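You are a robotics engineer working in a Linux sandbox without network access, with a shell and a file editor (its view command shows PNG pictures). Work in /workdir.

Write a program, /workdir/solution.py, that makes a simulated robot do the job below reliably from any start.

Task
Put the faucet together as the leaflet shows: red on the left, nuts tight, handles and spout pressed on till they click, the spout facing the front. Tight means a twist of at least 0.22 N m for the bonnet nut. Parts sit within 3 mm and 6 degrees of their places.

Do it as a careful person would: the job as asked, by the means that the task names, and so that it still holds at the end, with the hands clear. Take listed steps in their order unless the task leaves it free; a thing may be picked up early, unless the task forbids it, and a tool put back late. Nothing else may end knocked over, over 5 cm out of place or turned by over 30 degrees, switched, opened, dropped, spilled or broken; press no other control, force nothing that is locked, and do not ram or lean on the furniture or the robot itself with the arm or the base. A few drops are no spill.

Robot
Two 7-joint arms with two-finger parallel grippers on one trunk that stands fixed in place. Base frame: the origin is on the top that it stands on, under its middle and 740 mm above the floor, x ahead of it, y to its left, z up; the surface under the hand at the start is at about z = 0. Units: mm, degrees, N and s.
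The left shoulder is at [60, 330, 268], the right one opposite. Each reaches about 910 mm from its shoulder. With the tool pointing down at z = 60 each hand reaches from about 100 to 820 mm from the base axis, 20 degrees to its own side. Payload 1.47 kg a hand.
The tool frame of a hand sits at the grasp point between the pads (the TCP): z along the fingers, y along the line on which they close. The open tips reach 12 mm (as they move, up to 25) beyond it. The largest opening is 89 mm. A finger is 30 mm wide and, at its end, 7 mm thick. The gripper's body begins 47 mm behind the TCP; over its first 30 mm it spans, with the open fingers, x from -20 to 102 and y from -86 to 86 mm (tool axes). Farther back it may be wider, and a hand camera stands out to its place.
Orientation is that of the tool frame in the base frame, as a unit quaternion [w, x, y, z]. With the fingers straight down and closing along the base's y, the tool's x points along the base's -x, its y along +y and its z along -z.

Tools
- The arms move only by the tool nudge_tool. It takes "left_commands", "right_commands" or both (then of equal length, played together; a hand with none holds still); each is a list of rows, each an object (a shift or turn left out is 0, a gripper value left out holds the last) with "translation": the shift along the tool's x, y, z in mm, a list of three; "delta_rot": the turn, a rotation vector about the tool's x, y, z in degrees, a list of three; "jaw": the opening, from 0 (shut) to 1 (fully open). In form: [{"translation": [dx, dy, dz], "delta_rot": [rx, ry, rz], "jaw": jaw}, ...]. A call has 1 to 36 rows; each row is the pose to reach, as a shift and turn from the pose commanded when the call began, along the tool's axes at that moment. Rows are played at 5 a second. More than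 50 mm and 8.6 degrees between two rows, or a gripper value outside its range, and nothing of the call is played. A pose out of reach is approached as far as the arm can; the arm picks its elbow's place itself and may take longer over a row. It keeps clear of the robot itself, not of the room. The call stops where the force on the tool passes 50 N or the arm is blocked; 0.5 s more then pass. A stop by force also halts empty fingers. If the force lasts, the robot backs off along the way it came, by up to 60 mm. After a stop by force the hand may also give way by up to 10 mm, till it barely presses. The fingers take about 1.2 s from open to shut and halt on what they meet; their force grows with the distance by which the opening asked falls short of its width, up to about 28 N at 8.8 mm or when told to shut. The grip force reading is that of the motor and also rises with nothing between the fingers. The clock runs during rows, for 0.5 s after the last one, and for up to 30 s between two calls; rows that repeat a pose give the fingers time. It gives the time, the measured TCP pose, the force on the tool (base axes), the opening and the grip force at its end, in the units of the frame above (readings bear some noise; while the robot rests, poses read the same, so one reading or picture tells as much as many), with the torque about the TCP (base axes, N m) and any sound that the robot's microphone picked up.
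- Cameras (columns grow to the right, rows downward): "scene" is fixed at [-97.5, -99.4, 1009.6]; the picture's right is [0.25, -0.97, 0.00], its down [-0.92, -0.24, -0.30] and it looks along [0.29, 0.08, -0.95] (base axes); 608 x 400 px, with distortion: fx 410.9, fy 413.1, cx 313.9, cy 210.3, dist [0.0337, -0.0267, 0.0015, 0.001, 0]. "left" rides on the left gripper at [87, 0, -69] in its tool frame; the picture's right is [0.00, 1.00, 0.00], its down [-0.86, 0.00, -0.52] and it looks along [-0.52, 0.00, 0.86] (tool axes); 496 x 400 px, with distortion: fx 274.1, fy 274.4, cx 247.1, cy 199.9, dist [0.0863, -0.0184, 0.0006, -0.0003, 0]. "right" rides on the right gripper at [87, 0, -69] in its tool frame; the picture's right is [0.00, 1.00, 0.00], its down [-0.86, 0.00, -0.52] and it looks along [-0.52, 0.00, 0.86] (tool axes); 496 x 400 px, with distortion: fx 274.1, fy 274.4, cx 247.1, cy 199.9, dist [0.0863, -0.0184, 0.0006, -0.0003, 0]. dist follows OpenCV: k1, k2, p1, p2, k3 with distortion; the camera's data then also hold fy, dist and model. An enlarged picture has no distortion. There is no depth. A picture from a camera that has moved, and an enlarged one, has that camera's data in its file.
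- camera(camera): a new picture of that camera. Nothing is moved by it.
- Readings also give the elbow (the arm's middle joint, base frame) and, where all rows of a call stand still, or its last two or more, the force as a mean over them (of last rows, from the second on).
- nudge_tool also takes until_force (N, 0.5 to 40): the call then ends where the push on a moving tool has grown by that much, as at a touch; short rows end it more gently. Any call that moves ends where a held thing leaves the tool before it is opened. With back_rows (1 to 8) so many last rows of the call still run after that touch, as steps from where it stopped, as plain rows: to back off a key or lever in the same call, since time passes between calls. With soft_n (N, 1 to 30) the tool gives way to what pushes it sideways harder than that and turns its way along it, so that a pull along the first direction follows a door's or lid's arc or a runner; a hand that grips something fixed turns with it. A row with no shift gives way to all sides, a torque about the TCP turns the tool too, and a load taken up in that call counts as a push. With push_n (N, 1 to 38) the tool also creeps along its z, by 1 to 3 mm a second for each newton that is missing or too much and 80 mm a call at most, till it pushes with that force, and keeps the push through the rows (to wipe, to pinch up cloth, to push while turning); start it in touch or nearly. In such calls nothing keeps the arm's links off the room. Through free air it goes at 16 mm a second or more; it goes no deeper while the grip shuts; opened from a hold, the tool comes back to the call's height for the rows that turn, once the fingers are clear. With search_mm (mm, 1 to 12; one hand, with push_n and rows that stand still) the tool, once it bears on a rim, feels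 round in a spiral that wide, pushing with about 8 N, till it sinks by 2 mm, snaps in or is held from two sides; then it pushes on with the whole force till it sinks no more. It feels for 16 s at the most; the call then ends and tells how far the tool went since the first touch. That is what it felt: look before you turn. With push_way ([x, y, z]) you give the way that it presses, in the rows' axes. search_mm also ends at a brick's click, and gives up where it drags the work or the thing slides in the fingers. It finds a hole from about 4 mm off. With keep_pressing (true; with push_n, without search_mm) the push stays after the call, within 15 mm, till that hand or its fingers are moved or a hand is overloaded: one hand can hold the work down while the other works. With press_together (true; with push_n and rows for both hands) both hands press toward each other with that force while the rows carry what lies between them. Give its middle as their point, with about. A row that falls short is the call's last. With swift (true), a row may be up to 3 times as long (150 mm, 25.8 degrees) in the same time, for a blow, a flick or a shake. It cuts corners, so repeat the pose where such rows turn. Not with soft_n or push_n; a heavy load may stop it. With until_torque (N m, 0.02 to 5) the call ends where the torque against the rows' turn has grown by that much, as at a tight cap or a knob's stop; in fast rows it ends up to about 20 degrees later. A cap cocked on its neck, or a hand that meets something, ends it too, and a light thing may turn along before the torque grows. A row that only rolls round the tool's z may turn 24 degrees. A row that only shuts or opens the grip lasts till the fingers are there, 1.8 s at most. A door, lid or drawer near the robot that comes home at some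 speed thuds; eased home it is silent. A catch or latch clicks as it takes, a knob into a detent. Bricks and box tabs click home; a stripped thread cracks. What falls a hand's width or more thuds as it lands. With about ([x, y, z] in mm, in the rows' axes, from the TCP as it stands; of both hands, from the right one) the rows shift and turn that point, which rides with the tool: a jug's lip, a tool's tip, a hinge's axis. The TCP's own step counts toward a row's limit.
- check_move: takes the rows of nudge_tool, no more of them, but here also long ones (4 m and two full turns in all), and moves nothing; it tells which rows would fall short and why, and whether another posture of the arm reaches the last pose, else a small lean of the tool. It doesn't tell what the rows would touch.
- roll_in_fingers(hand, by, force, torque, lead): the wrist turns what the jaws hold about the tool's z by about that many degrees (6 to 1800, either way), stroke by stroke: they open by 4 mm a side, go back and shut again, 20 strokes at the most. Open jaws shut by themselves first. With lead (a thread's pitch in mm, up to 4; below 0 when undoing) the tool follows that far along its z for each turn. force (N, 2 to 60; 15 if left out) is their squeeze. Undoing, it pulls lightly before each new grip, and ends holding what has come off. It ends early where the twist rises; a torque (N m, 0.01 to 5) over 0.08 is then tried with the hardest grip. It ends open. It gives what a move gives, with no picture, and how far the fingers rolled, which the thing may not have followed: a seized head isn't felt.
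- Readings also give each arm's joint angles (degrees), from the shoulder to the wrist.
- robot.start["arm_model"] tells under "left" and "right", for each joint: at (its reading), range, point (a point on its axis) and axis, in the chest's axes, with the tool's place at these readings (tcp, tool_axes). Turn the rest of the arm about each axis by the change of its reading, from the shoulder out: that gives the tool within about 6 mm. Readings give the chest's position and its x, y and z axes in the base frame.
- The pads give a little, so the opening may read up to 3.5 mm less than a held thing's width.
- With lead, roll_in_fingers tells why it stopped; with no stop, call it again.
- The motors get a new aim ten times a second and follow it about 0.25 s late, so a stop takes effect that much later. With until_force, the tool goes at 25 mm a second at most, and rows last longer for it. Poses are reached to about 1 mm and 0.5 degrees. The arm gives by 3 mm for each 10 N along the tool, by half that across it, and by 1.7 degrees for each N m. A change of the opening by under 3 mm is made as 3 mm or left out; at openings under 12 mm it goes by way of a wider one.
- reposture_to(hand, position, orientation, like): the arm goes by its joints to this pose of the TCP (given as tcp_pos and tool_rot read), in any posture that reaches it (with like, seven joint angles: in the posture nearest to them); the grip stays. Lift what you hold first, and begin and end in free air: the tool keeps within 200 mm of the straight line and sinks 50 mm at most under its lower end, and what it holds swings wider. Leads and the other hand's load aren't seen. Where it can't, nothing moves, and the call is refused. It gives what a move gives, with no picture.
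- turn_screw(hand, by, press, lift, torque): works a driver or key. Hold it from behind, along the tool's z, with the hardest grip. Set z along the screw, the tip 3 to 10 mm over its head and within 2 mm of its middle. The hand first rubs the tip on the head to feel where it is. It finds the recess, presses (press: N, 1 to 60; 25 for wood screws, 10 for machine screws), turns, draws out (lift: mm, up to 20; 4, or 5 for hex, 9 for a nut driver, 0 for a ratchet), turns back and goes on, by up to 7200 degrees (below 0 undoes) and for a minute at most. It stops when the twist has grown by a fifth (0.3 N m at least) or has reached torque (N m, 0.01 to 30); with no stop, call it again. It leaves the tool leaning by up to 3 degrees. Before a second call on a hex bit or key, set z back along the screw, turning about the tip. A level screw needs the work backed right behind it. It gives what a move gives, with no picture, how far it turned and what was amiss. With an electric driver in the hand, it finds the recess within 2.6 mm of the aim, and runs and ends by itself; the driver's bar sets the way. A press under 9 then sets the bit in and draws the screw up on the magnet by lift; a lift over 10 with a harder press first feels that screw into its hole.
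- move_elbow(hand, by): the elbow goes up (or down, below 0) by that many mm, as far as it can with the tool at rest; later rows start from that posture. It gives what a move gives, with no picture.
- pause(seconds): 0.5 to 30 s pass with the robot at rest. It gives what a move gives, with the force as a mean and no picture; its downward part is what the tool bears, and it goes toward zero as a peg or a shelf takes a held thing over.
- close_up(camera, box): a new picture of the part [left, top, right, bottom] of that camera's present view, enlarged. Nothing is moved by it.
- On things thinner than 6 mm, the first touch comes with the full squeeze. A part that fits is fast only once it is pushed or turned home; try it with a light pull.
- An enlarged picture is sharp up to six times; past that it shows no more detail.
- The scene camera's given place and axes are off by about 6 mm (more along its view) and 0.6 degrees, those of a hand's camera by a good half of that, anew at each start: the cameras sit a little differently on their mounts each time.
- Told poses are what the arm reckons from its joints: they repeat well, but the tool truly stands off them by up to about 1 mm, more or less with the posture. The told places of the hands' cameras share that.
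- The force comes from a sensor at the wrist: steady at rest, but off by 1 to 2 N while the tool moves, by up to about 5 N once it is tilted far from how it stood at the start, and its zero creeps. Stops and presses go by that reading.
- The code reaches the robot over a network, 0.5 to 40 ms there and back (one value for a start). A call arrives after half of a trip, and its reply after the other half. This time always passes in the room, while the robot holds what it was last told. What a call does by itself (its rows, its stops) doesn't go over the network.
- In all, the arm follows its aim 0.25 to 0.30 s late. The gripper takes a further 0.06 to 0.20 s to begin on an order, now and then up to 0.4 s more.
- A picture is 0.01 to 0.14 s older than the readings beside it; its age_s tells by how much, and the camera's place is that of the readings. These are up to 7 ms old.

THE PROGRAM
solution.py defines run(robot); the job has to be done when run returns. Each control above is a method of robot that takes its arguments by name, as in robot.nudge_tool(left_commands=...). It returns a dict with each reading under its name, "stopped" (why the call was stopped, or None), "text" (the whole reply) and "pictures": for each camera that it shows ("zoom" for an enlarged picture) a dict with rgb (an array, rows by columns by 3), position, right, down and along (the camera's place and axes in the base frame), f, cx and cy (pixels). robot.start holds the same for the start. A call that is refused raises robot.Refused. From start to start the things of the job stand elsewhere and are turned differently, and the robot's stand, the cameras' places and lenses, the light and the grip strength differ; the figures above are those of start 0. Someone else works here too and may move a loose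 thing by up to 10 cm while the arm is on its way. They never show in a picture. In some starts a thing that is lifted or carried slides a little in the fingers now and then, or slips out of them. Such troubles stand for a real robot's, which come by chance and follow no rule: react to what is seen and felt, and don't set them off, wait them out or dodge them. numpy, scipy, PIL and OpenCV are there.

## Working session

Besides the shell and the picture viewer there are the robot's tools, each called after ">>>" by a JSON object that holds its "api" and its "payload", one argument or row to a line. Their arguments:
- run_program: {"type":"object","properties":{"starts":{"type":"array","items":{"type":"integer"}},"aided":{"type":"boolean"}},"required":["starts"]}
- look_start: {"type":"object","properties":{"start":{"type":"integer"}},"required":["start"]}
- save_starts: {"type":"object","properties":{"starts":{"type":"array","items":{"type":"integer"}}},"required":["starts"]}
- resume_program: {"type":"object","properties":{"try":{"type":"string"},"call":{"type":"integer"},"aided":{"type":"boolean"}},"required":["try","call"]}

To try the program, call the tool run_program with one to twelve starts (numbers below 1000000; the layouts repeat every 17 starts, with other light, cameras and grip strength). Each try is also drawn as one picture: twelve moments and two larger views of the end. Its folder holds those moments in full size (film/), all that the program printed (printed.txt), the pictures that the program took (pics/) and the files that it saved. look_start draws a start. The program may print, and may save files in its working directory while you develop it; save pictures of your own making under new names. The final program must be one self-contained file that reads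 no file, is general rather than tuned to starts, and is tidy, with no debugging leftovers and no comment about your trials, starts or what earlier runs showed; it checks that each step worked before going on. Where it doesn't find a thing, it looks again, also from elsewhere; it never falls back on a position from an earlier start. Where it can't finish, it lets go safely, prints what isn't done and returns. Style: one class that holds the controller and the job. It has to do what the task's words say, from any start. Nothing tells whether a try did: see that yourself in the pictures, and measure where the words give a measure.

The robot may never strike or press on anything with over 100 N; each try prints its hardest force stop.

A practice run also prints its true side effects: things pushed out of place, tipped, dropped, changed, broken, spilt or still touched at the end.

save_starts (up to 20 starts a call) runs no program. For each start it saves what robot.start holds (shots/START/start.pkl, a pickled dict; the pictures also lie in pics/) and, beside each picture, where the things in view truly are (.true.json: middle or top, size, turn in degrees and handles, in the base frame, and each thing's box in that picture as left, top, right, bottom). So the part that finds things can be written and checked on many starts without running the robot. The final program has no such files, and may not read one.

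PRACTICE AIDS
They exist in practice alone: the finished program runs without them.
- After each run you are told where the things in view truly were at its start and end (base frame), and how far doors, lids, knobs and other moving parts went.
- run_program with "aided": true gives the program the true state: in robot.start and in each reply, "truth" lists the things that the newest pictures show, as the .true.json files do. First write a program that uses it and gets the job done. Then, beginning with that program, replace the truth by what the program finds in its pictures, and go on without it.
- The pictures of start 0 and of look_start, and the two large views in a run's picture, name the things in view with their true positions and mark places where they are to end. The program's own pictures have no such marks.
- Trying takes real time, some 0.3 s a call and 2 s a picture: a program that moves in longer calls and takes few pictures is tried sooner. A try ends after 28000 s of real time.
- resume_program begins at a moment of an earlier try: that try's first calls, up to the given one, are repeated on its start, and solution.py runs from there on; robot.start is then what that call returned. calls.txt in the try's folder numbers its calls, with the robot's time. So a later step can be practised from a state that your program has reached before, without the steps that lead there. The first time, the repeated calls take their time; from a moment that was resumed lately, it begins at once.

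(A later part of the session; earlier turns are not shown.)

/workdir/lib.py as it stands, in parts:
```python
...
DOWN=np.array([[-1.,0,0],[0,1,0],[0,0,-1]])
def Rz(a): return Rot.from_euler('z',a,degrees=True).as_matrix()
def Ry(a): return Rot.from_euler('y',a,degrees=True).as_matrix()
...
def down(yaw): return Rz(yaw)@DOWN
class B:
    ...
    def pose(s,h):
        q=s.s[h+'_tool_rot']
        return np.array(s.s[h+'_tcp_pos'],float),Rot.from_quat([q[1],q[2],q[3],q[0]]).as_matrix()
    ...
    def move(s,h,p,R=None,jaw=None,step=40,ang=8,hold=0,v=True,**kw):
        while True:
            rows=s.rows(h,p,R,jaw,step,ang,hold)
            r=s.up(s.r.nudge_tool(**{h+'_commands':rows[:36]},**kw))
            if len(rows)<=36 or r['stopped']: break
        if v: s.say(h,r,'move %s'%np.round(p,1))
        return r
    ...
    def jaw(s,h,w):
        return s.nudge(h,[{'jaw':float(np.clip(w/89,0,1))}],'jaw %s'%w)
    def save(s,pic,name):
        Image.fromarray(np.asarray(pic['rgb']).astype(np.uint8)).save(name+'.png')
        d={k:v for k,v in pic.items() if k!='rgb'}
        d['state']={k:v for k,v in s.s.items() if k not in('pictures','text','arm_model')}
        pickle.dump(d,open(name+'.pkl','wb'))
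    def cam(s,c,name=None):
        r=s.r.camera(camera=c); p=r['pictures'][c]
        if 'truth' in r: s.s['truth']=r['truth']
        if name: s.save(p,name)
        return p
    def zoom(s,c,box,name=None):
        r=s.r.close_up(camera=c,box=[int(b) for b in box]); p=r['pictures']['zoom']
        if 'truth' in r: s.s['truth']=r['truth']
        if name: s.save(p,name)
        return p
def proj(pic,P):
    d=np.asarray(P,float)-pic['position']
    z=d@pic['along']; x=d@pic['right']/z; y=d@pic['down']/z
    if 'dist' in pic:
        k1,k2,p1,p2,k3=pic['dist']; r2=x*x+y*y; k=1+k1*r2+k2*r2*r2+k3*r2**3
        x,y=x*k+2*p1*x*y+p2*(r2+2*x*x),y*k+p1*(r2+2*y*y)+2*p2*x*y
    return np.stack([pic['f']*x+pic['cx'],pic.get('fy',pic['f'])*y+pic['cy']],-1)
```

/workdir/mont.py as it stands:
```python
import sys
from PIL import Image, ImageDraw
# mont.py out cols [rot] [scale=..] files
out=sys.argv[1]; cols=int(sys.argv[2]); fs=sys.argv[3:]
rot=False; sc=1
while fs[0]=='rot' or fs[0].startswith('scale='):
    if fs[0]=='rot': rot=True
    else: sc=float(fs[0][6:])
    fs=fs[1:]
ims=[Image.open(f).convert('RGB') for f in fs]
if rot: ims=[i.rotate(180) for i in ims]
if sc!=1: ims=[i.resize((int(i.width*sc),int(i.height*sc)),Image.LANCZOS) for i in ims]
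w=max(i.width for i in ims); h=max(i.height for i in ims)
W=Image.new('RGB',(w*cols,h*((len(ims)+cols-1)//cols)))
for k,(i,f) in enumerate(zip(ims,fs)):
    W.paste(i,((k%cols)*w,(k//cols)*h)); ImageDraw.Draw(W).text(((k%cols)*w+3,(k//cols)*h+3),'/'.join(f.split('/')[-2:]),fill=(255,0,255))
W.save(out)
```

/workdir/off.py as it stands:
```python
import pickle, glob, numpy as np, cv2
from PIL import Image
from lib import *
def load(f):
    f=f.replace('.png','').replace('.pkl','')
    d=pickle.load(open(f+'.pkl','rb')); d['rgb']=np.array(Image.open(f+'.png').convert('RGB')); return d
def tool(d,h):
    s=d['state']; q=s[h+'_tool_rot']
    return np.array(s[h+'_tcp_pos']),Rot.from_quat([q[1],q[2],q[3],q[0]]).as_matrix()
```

View /workdir/v/a.png

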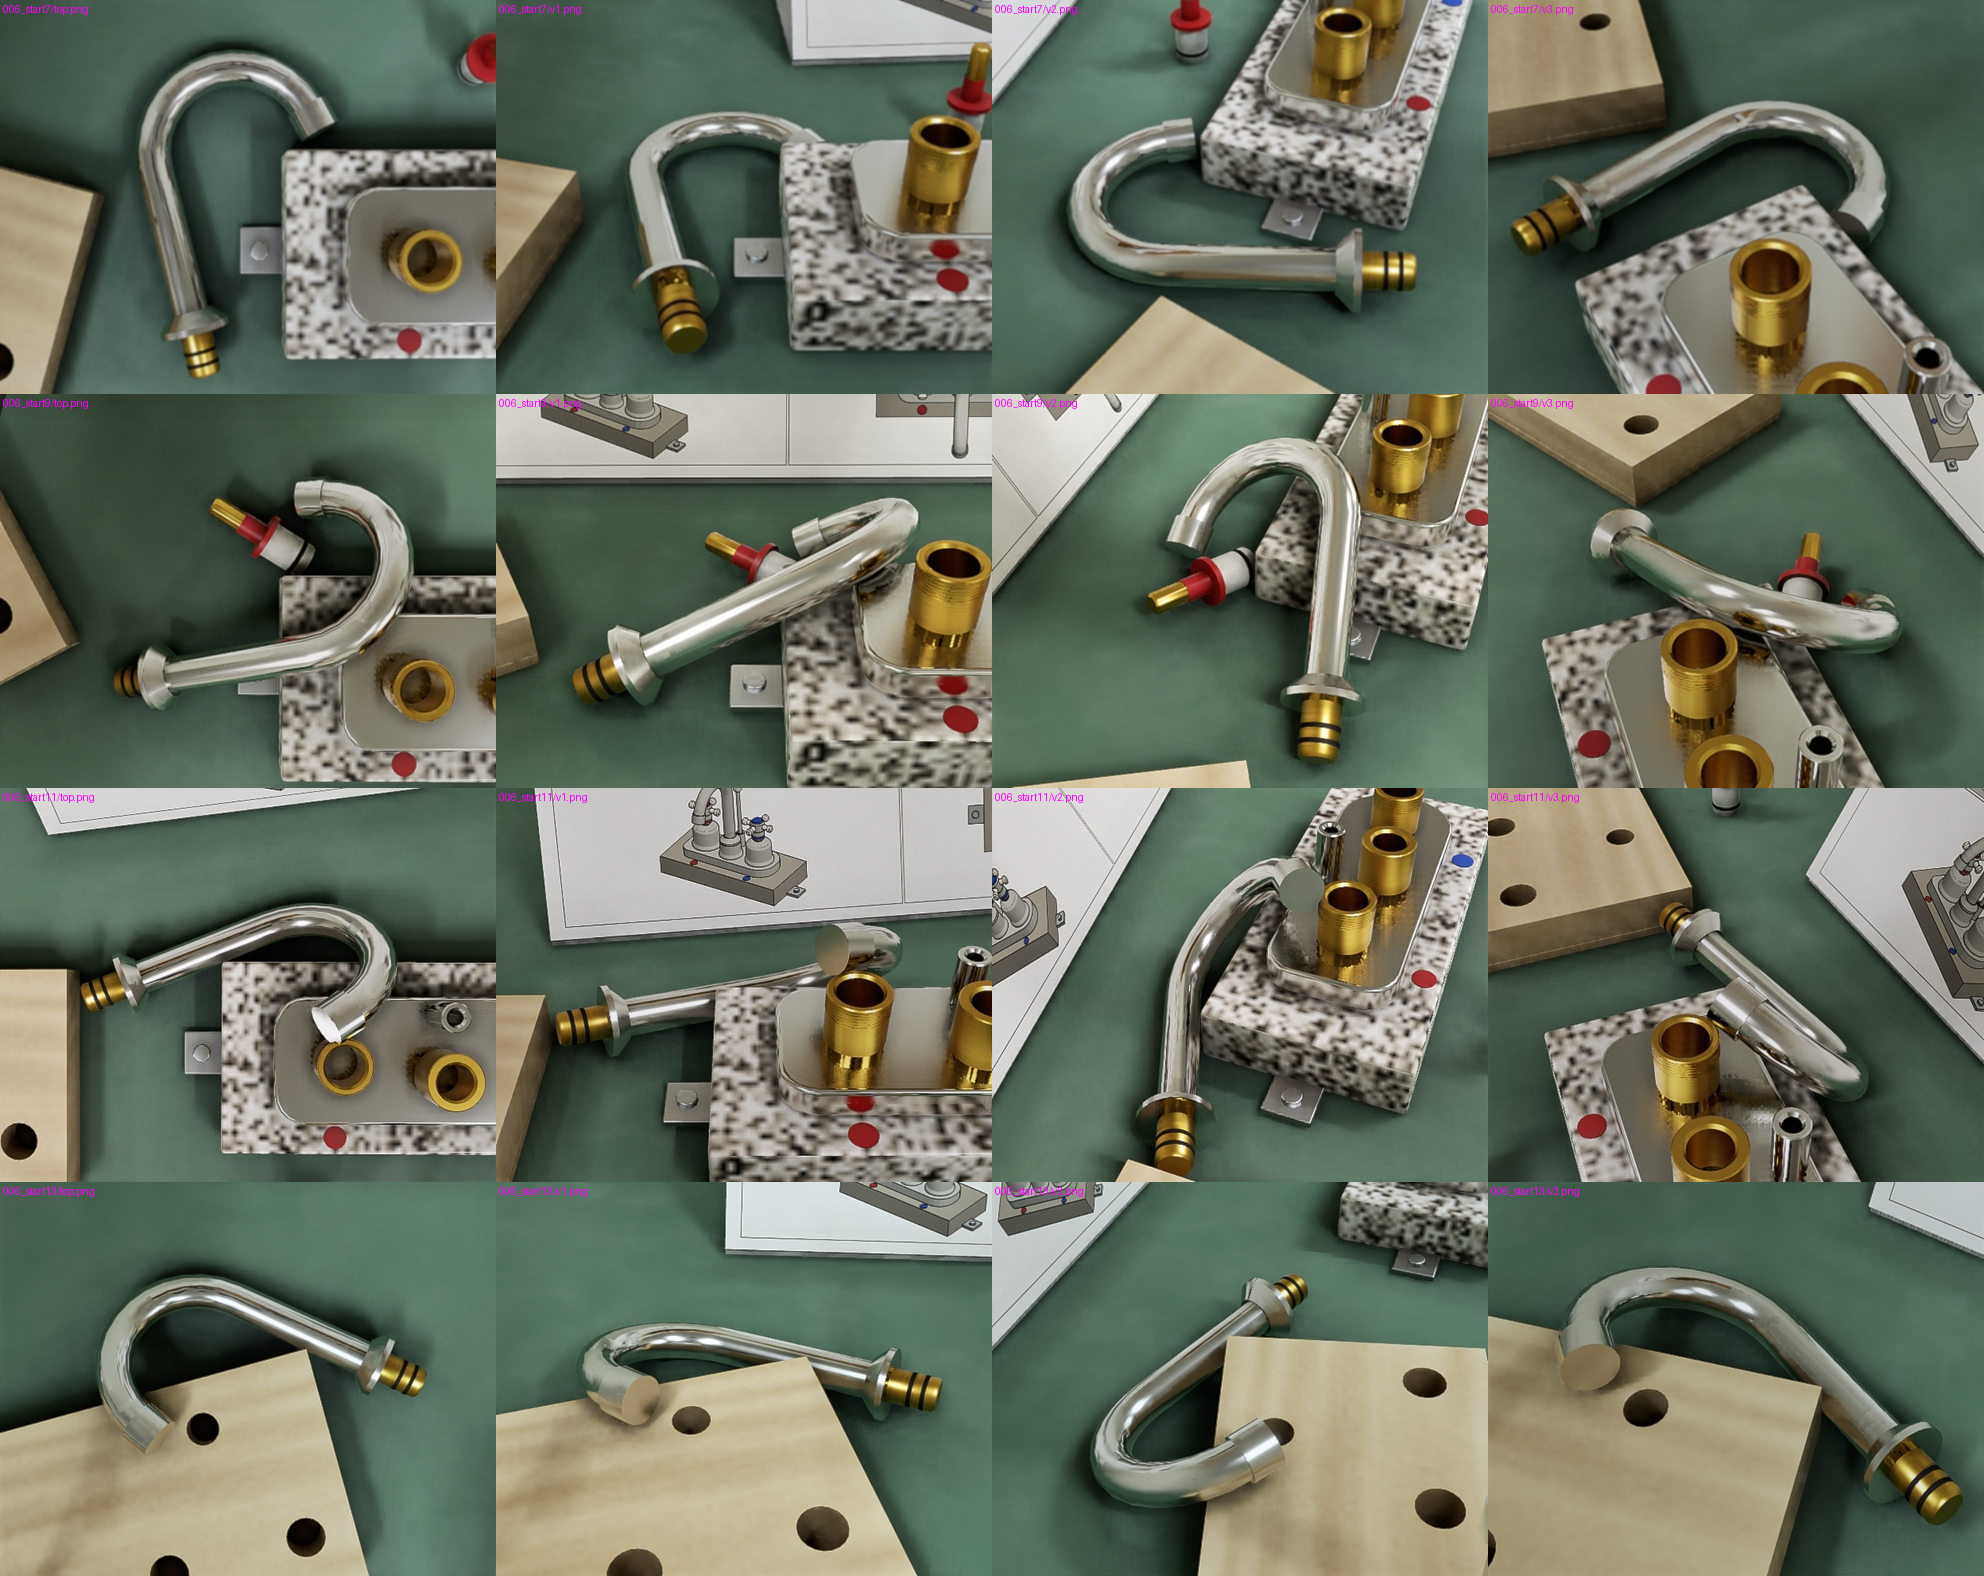

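```bash
cd /workdir
cat lib.py > solution.py; cat >> solution.py <<'EOF'
CAMP=np.array([87.,0,-69]); CAMA=np.array([-0.516,0,0.8566])
def zoomat(b,h,P,half,name):
    p,R=b.pose(h); 
    pic=dict(position=p+R@CAMP,along=R@CAMA,right=R[:,1],down=np.cross(R@CAMA,R[:,1]),f=274.1,cx=247.1,cy=199.9,dist=[0.0863,-0.0184,0,0,0])
    c=proj(pic,P); w=max(half/np.linalg.norm(pic['position']-P)*274,34)
    b.zoom(h,[max(0,c[0]-w*1.24),max(0,c[1]-w),min(496,c[0]+w*1.24),min(400,c[1]+w)],name)
def run(robot):
    b=B(robot)
    b.move('left',[350,400,350])
    h='right'; P=np.array([370.,-50,55])
    b.move(h,[370,-50,200])
    for k,yaw in enumerate([0,-50,-100,-150,-200,-250,-300]):
        b.move(h,[370,-50,190],down(yaw),hold=2); print(b.s['right_joint angles'])
        zoomat(b,h,P,70,f'cal_a{k}')
    for k,yaw in enumerate([-300,-240,-180,-120,-60,0]):
        b.move(h,[370,-50,125],down(yaw),hold=2); print(b.s['right_joint angles'])
        zoomat(b,h,P,70,f'cal_b{k}')
    b.move(h,[330,-150,250],down(-90))
    # left camera level, looking along -y at the right hand
    R=Rz(-90)@Ry(-59)@DOWN
    b.move('left',[330,300,300],down(90))
    b.move('left',[330,300,300],down(180))
    b.move('left',[330,300,300],down(270))
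    Q=np.array([330,-150,300.])
    b.move('left',Q-R@(CAMP+CAMA*300),R,hold=2)
    b.cam('left','hand_front')
    for w in (89,60,46,36,20,0):
        b.jaw(h,w)
        zoomat(b,'left',Q-[0,0,20],70,f'hand_front{w}')
    b.move(h,[330,-150,250],down(0),hold=2)
    b.cam('left','hand_side')
    zoomat(b,'left',Q-[0,0,20],70,f'hand_side0')
    b.cam('scene','sc')
    b.cam('right','shut')
EOF
```

```text
(no output)
```

>>> {"api": "run_program", "payload": {
  "starts": [0]
}}

```text
start 0: the program ran to its end; ended at 63 s after 51 calls; force stops 0; side effects: none; picture: runs/007_start0/film.png
truly, at the start (base frame, mm): hot cartridge middle [284.0, -5.0, 28.0], turned 160.0 degrees; trim bell middle [217.0, 51.0, 18.0], turned -128.0 degrees; cold cartridge middle [161.0, 274.0, 28.0], turned 174.0 degrees; trim bell middle [240.0, -87.0, 18.0], turned -48.0 degrees; spout collar middle [430.0, -221.0, 12.0], turned -44.0 degrees; lift rod middle [327.0, 302.0, 66.0], turned -72.0 degrees; bonnet nut middle [257.0, -159.0, 7.0], turned -119.0 degrees; hot handle middle [369.0, -370.0, 16.0], turned -88.0 degrees; bonnet nut middle [137.0, -233.0, 7.0], turned -98.0 degrees; cold handle middle [344.0, -281.0, 16.0], turned -123.0 degrees; faucet spout middle [382.0, 207.0, 84.0], turned -72.0 degrees; drilled block middle [375.0, 246.0, 14.0], turned -72.0 degrees; leaflet middle [602.0, -75.0, 133.0], turned -87.0 degrees
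truly, at the end (base frame, mm): hot cartridge middle [284.0, -5.0, 28.0], turned 160.0 degrees; trim bell middle [217.0, 51.0, 18.0], turned -128.0 degrees; cold cartridge middle [161.0, 274.0, 28.0], turned 174.0 degrees; trim bell middle [240.0, -87.0, 18.0], turned -48.0 degrees; spout collar middle [430.0, -221.0, 12.0], turned -44.0 degrees; lift rod middle [327.0, 302.0, 66.0], turned -72.0 degrees; bonnet nut middle [257.0, -159.0, 7.0], turned -119.0 degrees; hot handle middle [369.0, -370.0, 16.0], turned -88.0 degrees; bonnet nut middle [137.0, -233.0, 7.0], turned -98.0 degrees; cold handle middle [344.0, -281.0, 16.0], turned -123.0 degrees; faucet spout middle [382.0, 207.0, 84.0], turned -72.0 degrees; leaflet middle [602.0, -75.0, 133.0], turned -87.0 degrees; drilled block middle [375.0, 246.0, 14.0], turned -72.0 degrees
30.6, -150.5, 250.5] rot [ -0.    0.2 -90.1] F [0.2, 0.1, -0.3] T [-0.01, 0.03, -0.01] open 88.8 gf 0.1 stop=None ["right joints allow a turn about the tool's z of: [280.0, -190.0]"]
[42.8] left move [330 300 300] -> [329.7, 300.7, 300.0] rot [-0.2  0.1 90. ] F [0.2, 0.0, 0.1] T [0.0, 0.04, 0.0] open 88.8 gf 0.0 stop=None ["left joints allow a turn about the tool's z of: [180.0, -350.0]"]
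[45.7] left move [330 300 300] -> [330.0, 299.8, 300.0] rot [  -0.2   -0.2 -179.9] F [0.0, 0.3, -0.1] T [-0.04, 0.01, 0.0] open 88.8 gf 0.0 stop=None ["left joints allow a turn about the tool's z of: [270.0, -260.0]"]
[48.7] left move [330 300 300] -> [329.8, 299.8, 300.1] rot [ -0.2  -0.1 -89.8] F [0.2, 0.1, 0.1] T [-0.01, 0.03, 0.0] open 88.8 gf 0.1 stop=None ["left joints allow a turn about the tool's z of: [360.0, -170.0]"]
[51.2] left move [330.   46.  338.7] -> [328.7, 46.5, 338.9] rot [  0.2 -58.9 -90.5] F [-0.6, 0.8, 0.0] T [-0.08, -0.06, 0.07] open 88.8 gf 0.0 stop=None ["left joints allow a turn about the tool's z of: [250.0, -100.0]"]
[52.2] right jaw 89 -> [330.6, -150.7, 249.8] rot [ -0.    0.2 -90.1] F [0.1, 0.5, -0.1] T [-0.09, 0.03, 0.0] open 88.8 gf 0.1 stop=None ["right joints allow a turn about the tool's z of: [280.0, -190.0]"]
[53.7] right jaw 60 -> [330.6, -150.7, 249.8] rot [ -0.    0.2 -90.1] F [0.1, 0.3, -0.1] T [-0.05, 0.02, 0.0] open 60.1 gf 0.1 stop=None ["right joints allow a turn about the tool's z of: [280.0, -190.0]"]
[55.0] right jaw 46 -> [330.6, -150.7, 249.8] rot [ -0.    0.2 -90.1] F [0.1, 0.6, -0.5] T [-0.09, 0.03, -0.01] open 46.1 gf 0.0 stop=None ["right joints allow a turn about the tool's z of: [280.0, -190.0]"]
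[56.3] right jaw 36 -> [330.6, -150.7, 249.7] rot [ -0.    0.2 -90.1] F [-0.1, 0.4, -0.2] T [-0.07, 0.0, -0.01] open 36.0 gf 0.0 stop=None ["right joints allow a turn about the tool's z of: [280.0, -190.0]"]
[57.6] right jaw 20 -> [330.7, -150.7, 250.6] rot [ -0.    0.2 -90.1] F [0.2, 0.4, 0.1] T [-0.06, 0.03, 0.0] open 20.0 gf 0.0 stop=None ["right joints allow a turn about the tool's z of: [280.0, -190.0]"]
[59.0] right jaw 0 -> [330.7, -150.7, 250.6] rot [ -0.    0.2 -90.1] F [0.0, 0.4, -0.2] T [-0.06, 0.01, 0.0] open 0.0 gf 23.2 stop=None ["right joints allow a turn about the tool's z of: [280.0, -190.0]"]
[62.5] right move [ 330 -150  250] -> [329.9, -150.0, 249.8] rot [0.1 0.  0. ] F [0.1, 0.2, 0.0] T [-0.03, 0.01, -0.01] open 0.0 gf 22.4 stop=None ["right joints allow a turn about the tool's z of: [360.0, -100.0]"]
```

```bash
cd /workdir; R=runs/007_start0; grep '^\[[-0-9.]*,' $R/printed.txt; python3 mont.py v/a.png 4 rot $R/{hand_front,hand_front89,hand_front46,hand_front20,hand_front0,hand_side,hand_side0,shut}.png; python3 mont.py v/b.png 3 $R/cal_{a0,a2,a4,b0,b2,b5}.png
```

```text
[116.8, -22.5, -69.6, 130.4, -24.4, 60.1, -118.5]
[106.4, -15.8, -61.2, 131.2, -16.4, 57.4, -75.1]
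[97.2, -12.6, -53.0, 131.5, -12.2, 56.6, -28.3]
[91.0, -10.8, -47.2, 131.2, -9.2, 56.5, 19.6]
[82.9, -9.5, -39.5, 131.4, -7.2, 56.3, 67.6]
[78.8, -9.1, -35.4, 131.6, -6.8, 56.0, 117.6]
[72.0, -8.5, -29.1, 131.6, -4.9, 55.8, 166.0]
[71.1, -1.4, -29.1, 136.7, -0.9, 44.6, 162.7]
[69.6, -1.3, -27.4, 136.6, -0.9, 44.5, 102.9]
[68.1, -1.3, -25.9, 136.7, -0.9, 44.4, 42.6]
[66.6, -1.5, -24.7, 136.8, -0.4, 44.4, -17.6]
[65.4, -1.0, -23.2, 136.5, -0.6, 44.7, -77.5]
[64.1, -1.3, -21.8, 136.8, -0.9, 44.4, -137.1]
```

View /workdir/v/a.png

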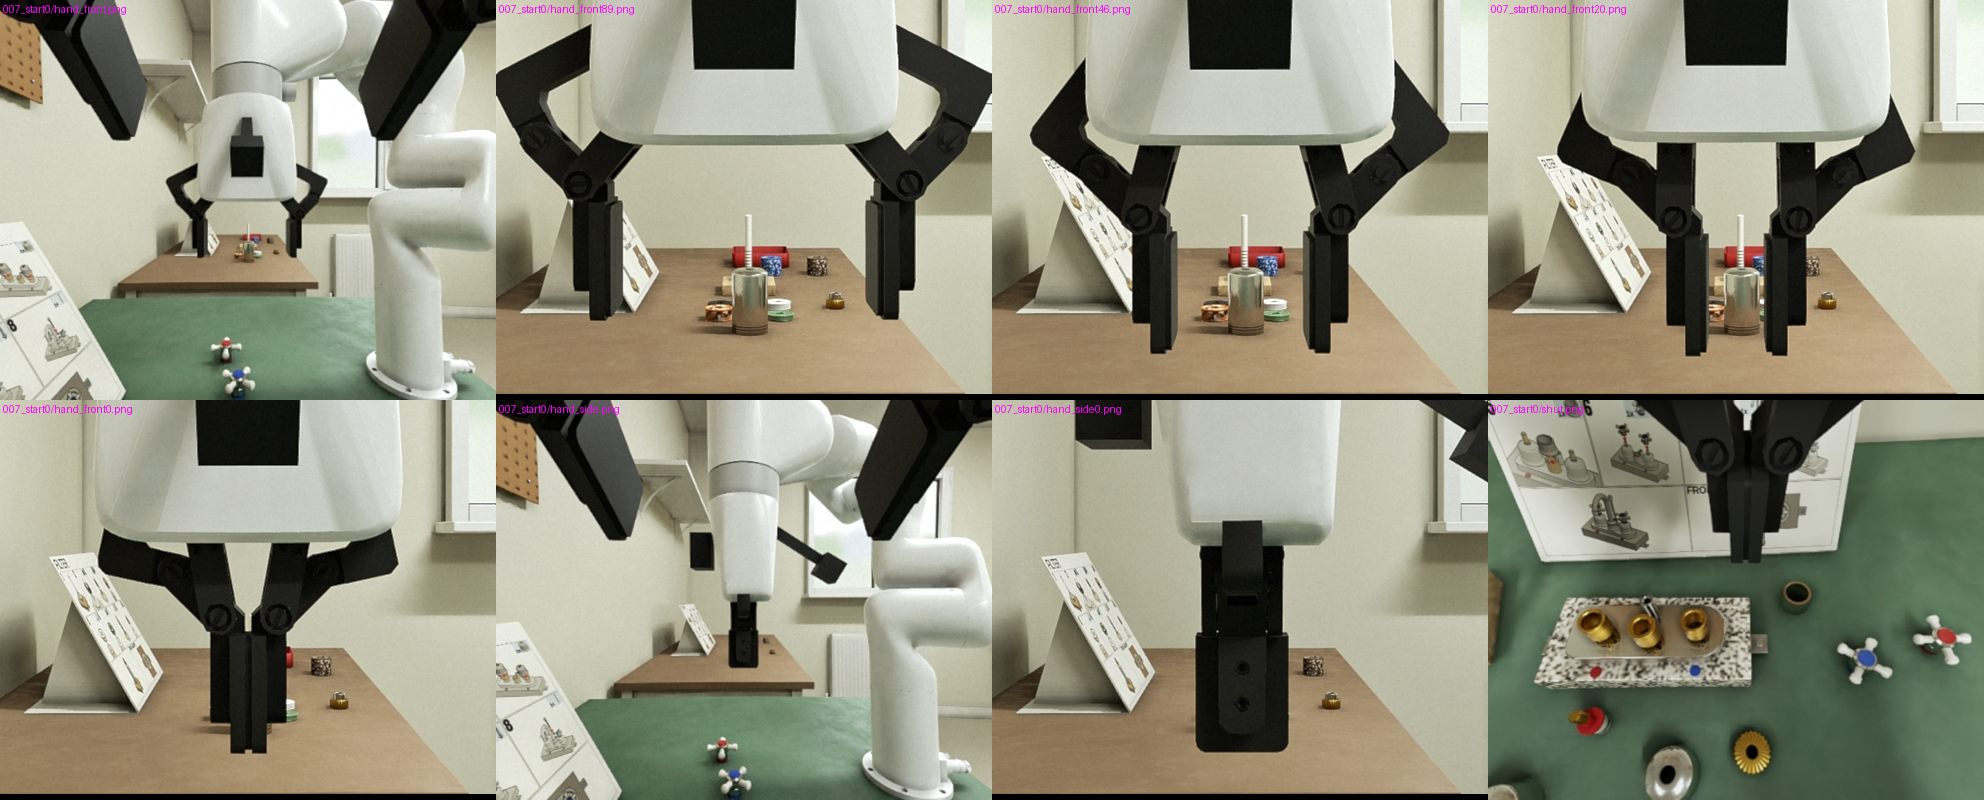

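View /workdir/v/b.png

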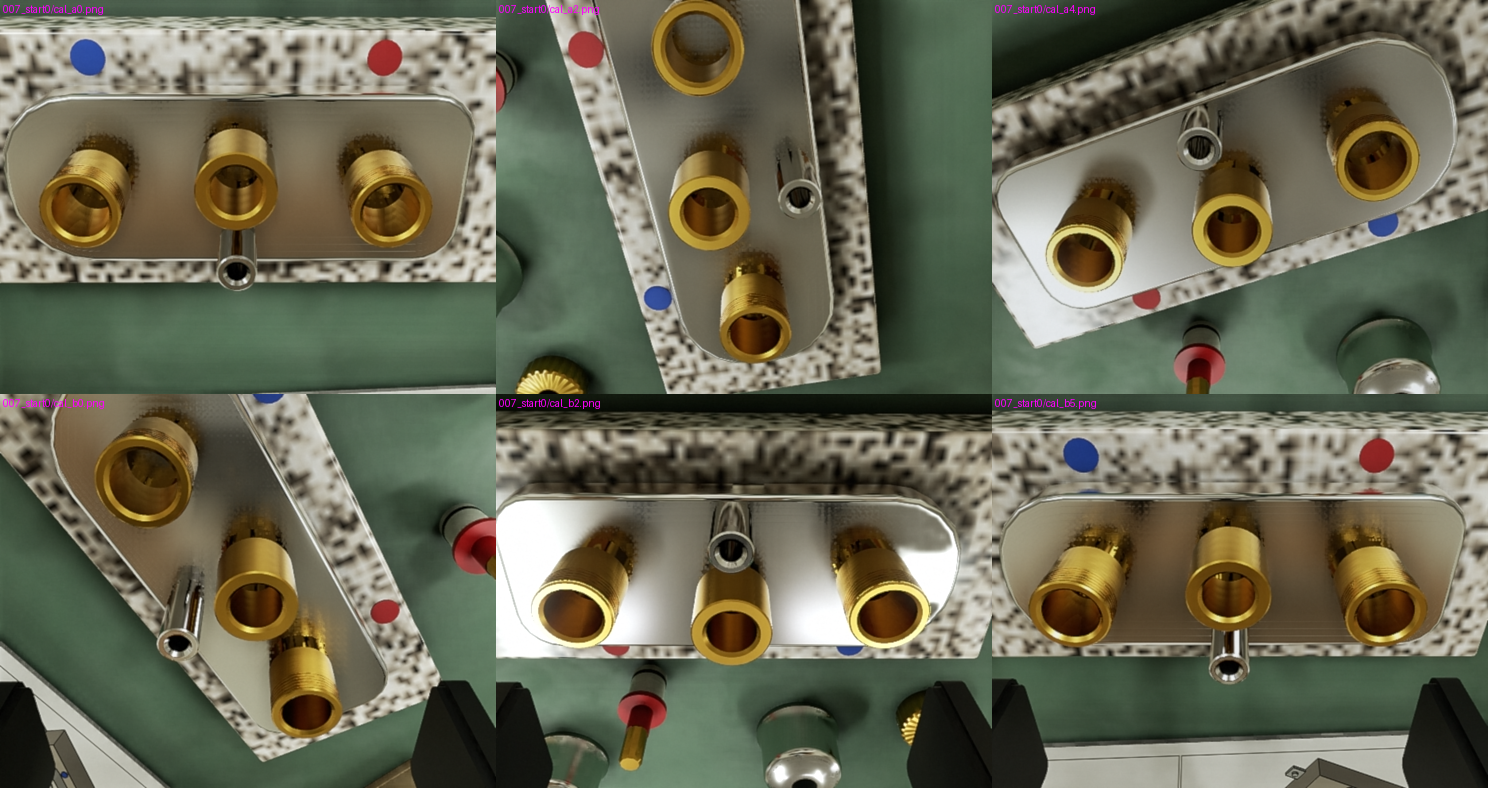

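```bash
cd /workdir && cat >> off.py <<'EOF'
def ray(d,u,v,rot=False):
    if rot: H,W=d['rgb'].shape[:2]; u,v=W-1-u,H-1-v
    if 'dist' in d:
        K=np.array([[d['f'],0,d['cx']],[0,d['fy'],d['cy']],[0,0,1]])
        x,y=cv2.undistortPoints(np.array([[[u,v]]],float),K,np.array(d['dist'],float))[0,0]
    else: x,y=(u-d['cx'])/d['f'],(v-d['cy'])/d['f']
    r=d['along']+x*d['right']+y*d['down']; return r/np.linalg.norm(r)
def onplane(d,u,v,p,n,rot=False):
    r=ray(d,u,v,rot); return d['position']+r*((np.array(p)-d['position'])@n)/(r@n)
def tri(obs):
    A=np.zeros((3,3));b=np.zeros(3)
    for o,r in obs:
        M=np.eye(3)-np.outer(r,r);A+=M;b+=M@o
    return np.linalg.solve(A,b)
EOF
python3 -c "
from off import *
R='runs/007_start0/'
def f(name,ox,oy,pts,ax,off):
    d=load(R+name); p,Rt=tool(d,'right')
    print(name,d['rgb'].shape,[tuple(np.round(Rt.T@(onplane(d,u-ox,v-oy,p+Rt[:,ax]*o,Rt[:,ax],True)-p),1).tolist()) for (u,v),o in zip(pts,off)])
f('hand_front89',496,0,[(590,319),(608,317),(573,290),(606,202),(564,186),(498,92),(590,27),(700,143)],0,[15,15,8,15,10,7,7,15])
f('hand_front46',992,0,[(1151,353),(1170,350),(1133,322),(1165,234),(1124,218),(1031,135)],0,[15,15,8,15,10,7])
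f('hand_front20',1488,0,[(1686,355),(1704,352),(1667,325),(1700,236),(1558,150)],0,[15,15,8,15,7])
f('hand_front0',0,400,[(231,753),(211,722),(245,634),(99,563)],0,[15,8,15,7])
f('hand_side0',992,400,[(1197,748),(1288,748),(1240,751),(1197,634),(1219,720),(1265,720),(1242,733),(1180,520),(1330,530),(1080,449),(1151,449),(1222,530),(1262,530)],1,[6,6,6,6,12,12,12,50,50,0,0,50,50])
f('hand_side',496,400,[(690,533),(713,569),(845,567),(830,584),(810,570),(778,530),(710,460),(780,470),(710,410)],1,[0]*9)
for w in (89,60,46,36,20,0):
    d=load(R+f'hand_front{w}'); im=d['rgb'][::-1,::-1]; m=im.max(2)<35
    m=cv2.morphologyEx(m.astype(np.uint8),cv2.MORPH_OPEN,np.ones((7,7))); vs,us=np.nonzero(m[:,:248]); k=vs.argmax()
    f(f'hand_front{w}',0,0,[(us[k],vs[k]+.5)],0,[13])
d=[load(R+'cal_'+n) for n in ('a0','a2','a4','b0','b2','b5')]
O=[(0,0),(496,0),(992,0),(0,394),(496,394),(992,394)]
for name,pts in dict(hot=[(390,208),(697,48),(1085,260),(305,712),(571,613),(1387,613)],mid=[(236,191),(709,213),(1231,231),(255,606),(731,632),(1227,596)],cold=[(80,208),(755,334),(1378,160),(143,480),(889,613),(1069,613)],guide=[(236,271),(799,197),(1199,148),(179,643),(730,549),(1228,668)],red=[(384,57),(586,49),(1146,297),(385,611),None,(1376,455)],blue=[(87,56),(657,298),None,None,None,(1080,454)]).items():
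    print(name,tri([(dd['position'],ray(dd,p[0]-o[0],p[1]-o[1])) for dd,p,o in zip(d,pts,O) if p]).round(1))
"
```

```text
hand_front89 (394, 496, 3) [(15.0, 50.3, 9.7), (15.0, 44.4, 9.1), (8.0, 57.4, 1.3), (15.0, 45.0, -29.2), (10.0, 60.0, -34.2), (7.0, 83.2, -66.2), (7.0, 51.8, -88.5), (15.0, 13.8, -48.8)]
hand_front46 (394, 496, 3) [(15.0, 28.7, 21.1), (15.0, 22.4, 20.1), (8.0, 35.5, 12.2), (15.0, 24.0, -18.5), (10.0, 38.3, -23.4), (7.0, 70.5, -51.5)]
hand_front20 (394, 496, 3) [(15.0, 15.6, 22.5), (15.0, 9.6, 21.5), (8.0, 22.5, 14.1), (15.0, 11.0, -17.0), (7.0, 59.8, -45.6)]
hand_front0 (394, 496, 3) [(15.0, 4.6, 21.9), (8.0, 11.6, 13.0), (15.0, -0.0, -17.7), (7.0, 49.9, -41.1)]
hand_side0 (394, 496, 3) [(-14.5, 6.0, 21.4), (16.7, 6.0, 21.5), (0.2, 6.0, 22.5), (-14.5, 6.0, -17.6), (-6.8, 12.0, 10.6), (8.6, 12.0, 10.6), (0.9, 12.0, 15.0), (-17.3, 50.0, -55.6), (26.4, 50.0, -52.7), (-55.7, -0.0, -81.6), (-30.9, -0.0, -81.6), (-5.1, 50.0, -52.7), (6.6, 50.0, -52.7)]
hand_side (400, 496, 3) [(-56.4, -0.0, -121.5), (-31.7, -0.0, -82.8), (111.3, -0.0, -84.7), (95.4, -0.0, -66.4), (73.9, -0.0, -81.7), (39.0, -0.0, -125.0), (-34.3, -0.0, -198.6), (40.7, -0.0, -188.5), (-33.8, -0.0, -249.2)]
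hand_front89 (394, 496, 3) [(13.0, 50.4, 10.3)]
hand_front60 (394, 496, 3) [(13.0, 35.6, 19.0)]
hand_front46 (394, 496, 3) [(13.0, 28.9, 21.4)]
hand_front36 (394, 496, 3) [(13.0, 23.9, 22.3)]
hand_front20 (394, 496, 3) [(13.0, 15.7, 22.9)]
hand_front0 (394, 496, 3) [(13.0, 4.3, 22.2)]
hot [370.3   0.5  70.2]
mid [363.  -49.9  70.9]
cold [ 369.2 -100.6   69.9]
guide [392.6 -50.1  70.4]
red [329.8  -0.   34. ]
blue [ 327.  -101.1   37.8]
```

```bash
cd /workdir
cat > vis0.py <<'EOF'
from off import *
from types import SimpleNamespace as NS
from scipy.optimize import least_squares
def shot(d):
    R=np.stack([d['right'],d['down'],d['along']],1); R=Rot.from_matrix(R).as_matrix()
    return NS(rgb=d['rgb'],R=R,p=np.array(d['position']),f=d['f'],c=np.array([d['cx'],d['cy']]),d=d,img=cv2.GaussianBlur(d['rgb'].astype(np.float32),(0,0),0.7))
def cam(s,m):
    return s.p+s.R@m[:3], s.R@Rot.from_rotvec(m[3:6],degrees=True).as_matrix()
def project(s,P,m):
    p,R=cam(s,m); q=(P-p)@R
    return q[...,:2]/q[...,2:]*s.f*(1+(m[6] if len(m)>6 else 0))+s.c
def ring(c,r,n=48):
    a=np.arange(n)*2*np.pi/n
    u=np.stack([np.cos(a),np.sin(a),0*a],1); t=np.stack([-np.sin(a),np.cos(a),0*a],1)
    return np.array(c)+r*u,t
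def edges(s,uv,nrm,reach):
    k=np.arange(-reach-1,reach+1.01,0.5)
    g=(uv[:,None]+k[None,:,None]*nrm[:,None]).astype(np.float32)
    v=cv2.remap(s.img,g[...,0],g[...,1],cv2.INTER_LINEAR,borderMode=cv2.BORDER_REPLICATE)
    e=np.linalg.norm(v[:,2:]-v[:,:-2],axis=2); k=k[1:-1]
    i=e[:,1:-1].argmax(1)+1; j=np.arange(len(i))
    a,b,c=e[j,i-1],e[j,i],e[j,i+1]
    off=k[i]+0.25*(a-c)/np.minimum(a-2*b+c,-1e-3)
    H,W=s.rgb.shape[:2]
    ok=(b>=a)&(b>=c)&(b>8)&(uv[:,0]>3)&(uv[:,1]>3)&(uv[:,0]<W-4)&(uv[:,1]<H-4)
    return uv+off[:,None]*nrm,ok
def fit(shots,model,x,reaches,prior=None):
    x=np.array(x,float)
    for reach in reaches:
        obs=[]
        for s in shots:
            P,T,m=model(x,s); uv=project(s,P,m); t=project(s,P+T*.1,m)-uv; t/=np.linalg.norm(t,axis=1,keepdims=True); n=t[:,::-1]*[1,-1]
            e,ok=edges(s,uv,n,reach); obs.append((e,n,ok))
        def res(x):
            out=[]
            for s,(e,n,ok) in zip(shots,obs):
                P,T,m=model(x,s); out.append(((project(s,P,m)-e)*n).sum(1)[ok])
            if prior: out.append(prior(x))
            return np.concatenate(out)
        r=least_squares(res,x,loss='cauchy',f_scale=max(.5,reach/4)); x=r.x
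    return x,np.median(abs(r.fun)),obs
def draw(s,P,m,sc=2):
    im=cv2.resize(s.rgb,None,fx=sc,fy=sc,interpolation=cv2.INTER_CUBIC)
    for u,v in (project(s,P,m)+.5)*sc-.5: cv2.circle(im,(int(u*16),int(v*16)),12,(255,0,255),-1,cv2.LINE_AA,4)
    return im
EOF
cat > t1.py <<'EOF'
from vis0 import *
np.set_printoptions(precision=2,suppress=True,linewidth=150)
S=[shot(load(f)) for f in sorted(glob.glob('runs/007_start0/cal_*.png'))+[f'runs/005_start0/base{i}.png' for i in range(4)]]
def model(x,s):
    m=x[:7]*[1,1,1,1,1,1,.01]; g=x[7:]
    L=[]
    for i in range(4):
        L+= [ring(g[i*3:i*3+3],g[12+i]),ring(g[i*3:i*3+3]+[0,0,g[20+i]],g[16+i])]
    return np.concatenate([l[0] for l in L]),np.concatenate([l[1] for l in L]),m
x0=[0]*7+[370,.5,70,363,-50,70,369.5,-100.6,70,392.6,-50,70]+[13,13,13,6.5]+[10,9,10,3.5]+[0]*4
x,r,obs=fit(S,model,x0,[12,8,6,4,3,2,2],lambda x:np.r_[x[:3]/3,x[3:6]/.3,x[6]*100,x[27:]*50])
print(r,x[:7],x[7:19],x[19:23],x[23:27],x[27:])
x,r,obs=fit(S,model,x,[2,2,2],lambda x:np.r_[x[:3]/3,x[3:6]/.3,x[6]*.1,x[27:]*1])
print(r,x[:7],x[7:19],x[19:23],x[23:27],x[27:])
np.save('x0.npy',x)
Image.fromarray(np.vstack([np.hstack([draw(S[i],model(x,0)[0],model(x,0)[2]) for i in ii]) for ii in ([2,9],[12,15])])).save('v/a.png')
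for s in S:
    def m2(y,s):
        P,T,m=model(x,s); return P+y,T,m
    y,r,_=fit([s],m2,[0,0,0],[3,2,2]); print(y,round(r,2))
EOF
python3 t1.py
```

```text
0.49418155356227955 [ 1.48 -1.96  3.25 -0.13  0.71 -0.36 -1.11] [ 369.44    1.23   66.86  362.81  -49.67   66.72  370.08 -100.49   66.8   392.77  -49.47   66.62] [9.53 8.65 9.53 3.72] [9.52 8.65 9.53 3.72] [ 0.  0.  0. -0.]
0.48308476730799677 [ 1.51 -2.    3.24 -0.1   0.69 -0.35 -0.92] [ 369.43    1.18   66.6   362.8   -49.67   66.45  370.06 -100.42   66.57  392.75  -49.48   66.37] [9.49 8.64 9.49 3.71] [9.49 8.63 9.49 3.71] [-0.  0. -0. -0.]
[-0.14  0.01  0.18] 0.39
[-0.14 -0.09  0.34] 0.41
[0.03 0.47 0.68] 0.43
[0.01 0.03 0.04] 0.41
[ 0.09 -0.1   0.25] 0.44
[ 0.03 -0.31  0.72] 0.47
[-0.32 -0.08  0.37] 0.42
[ 0.1   0.11 -0.15] 0.45
[-0.12 -0.03 -0.15] 0.45
[-0.35 -0.16 -0.46] 0.41
[ 0.15 -0.16 -0.44] 0.44
[-0.16 -0.29 -0.05] 0.49
[ 0.53 -0.21 -0.57] 0.38
[-0.27 -0.08  0.07] 0.3
[0.08 0.1  0.04] 0.33
[-0.03  0.13 -1.5 ] 0.65
[ 0.11 -0.12 -0.05] 0.54
```

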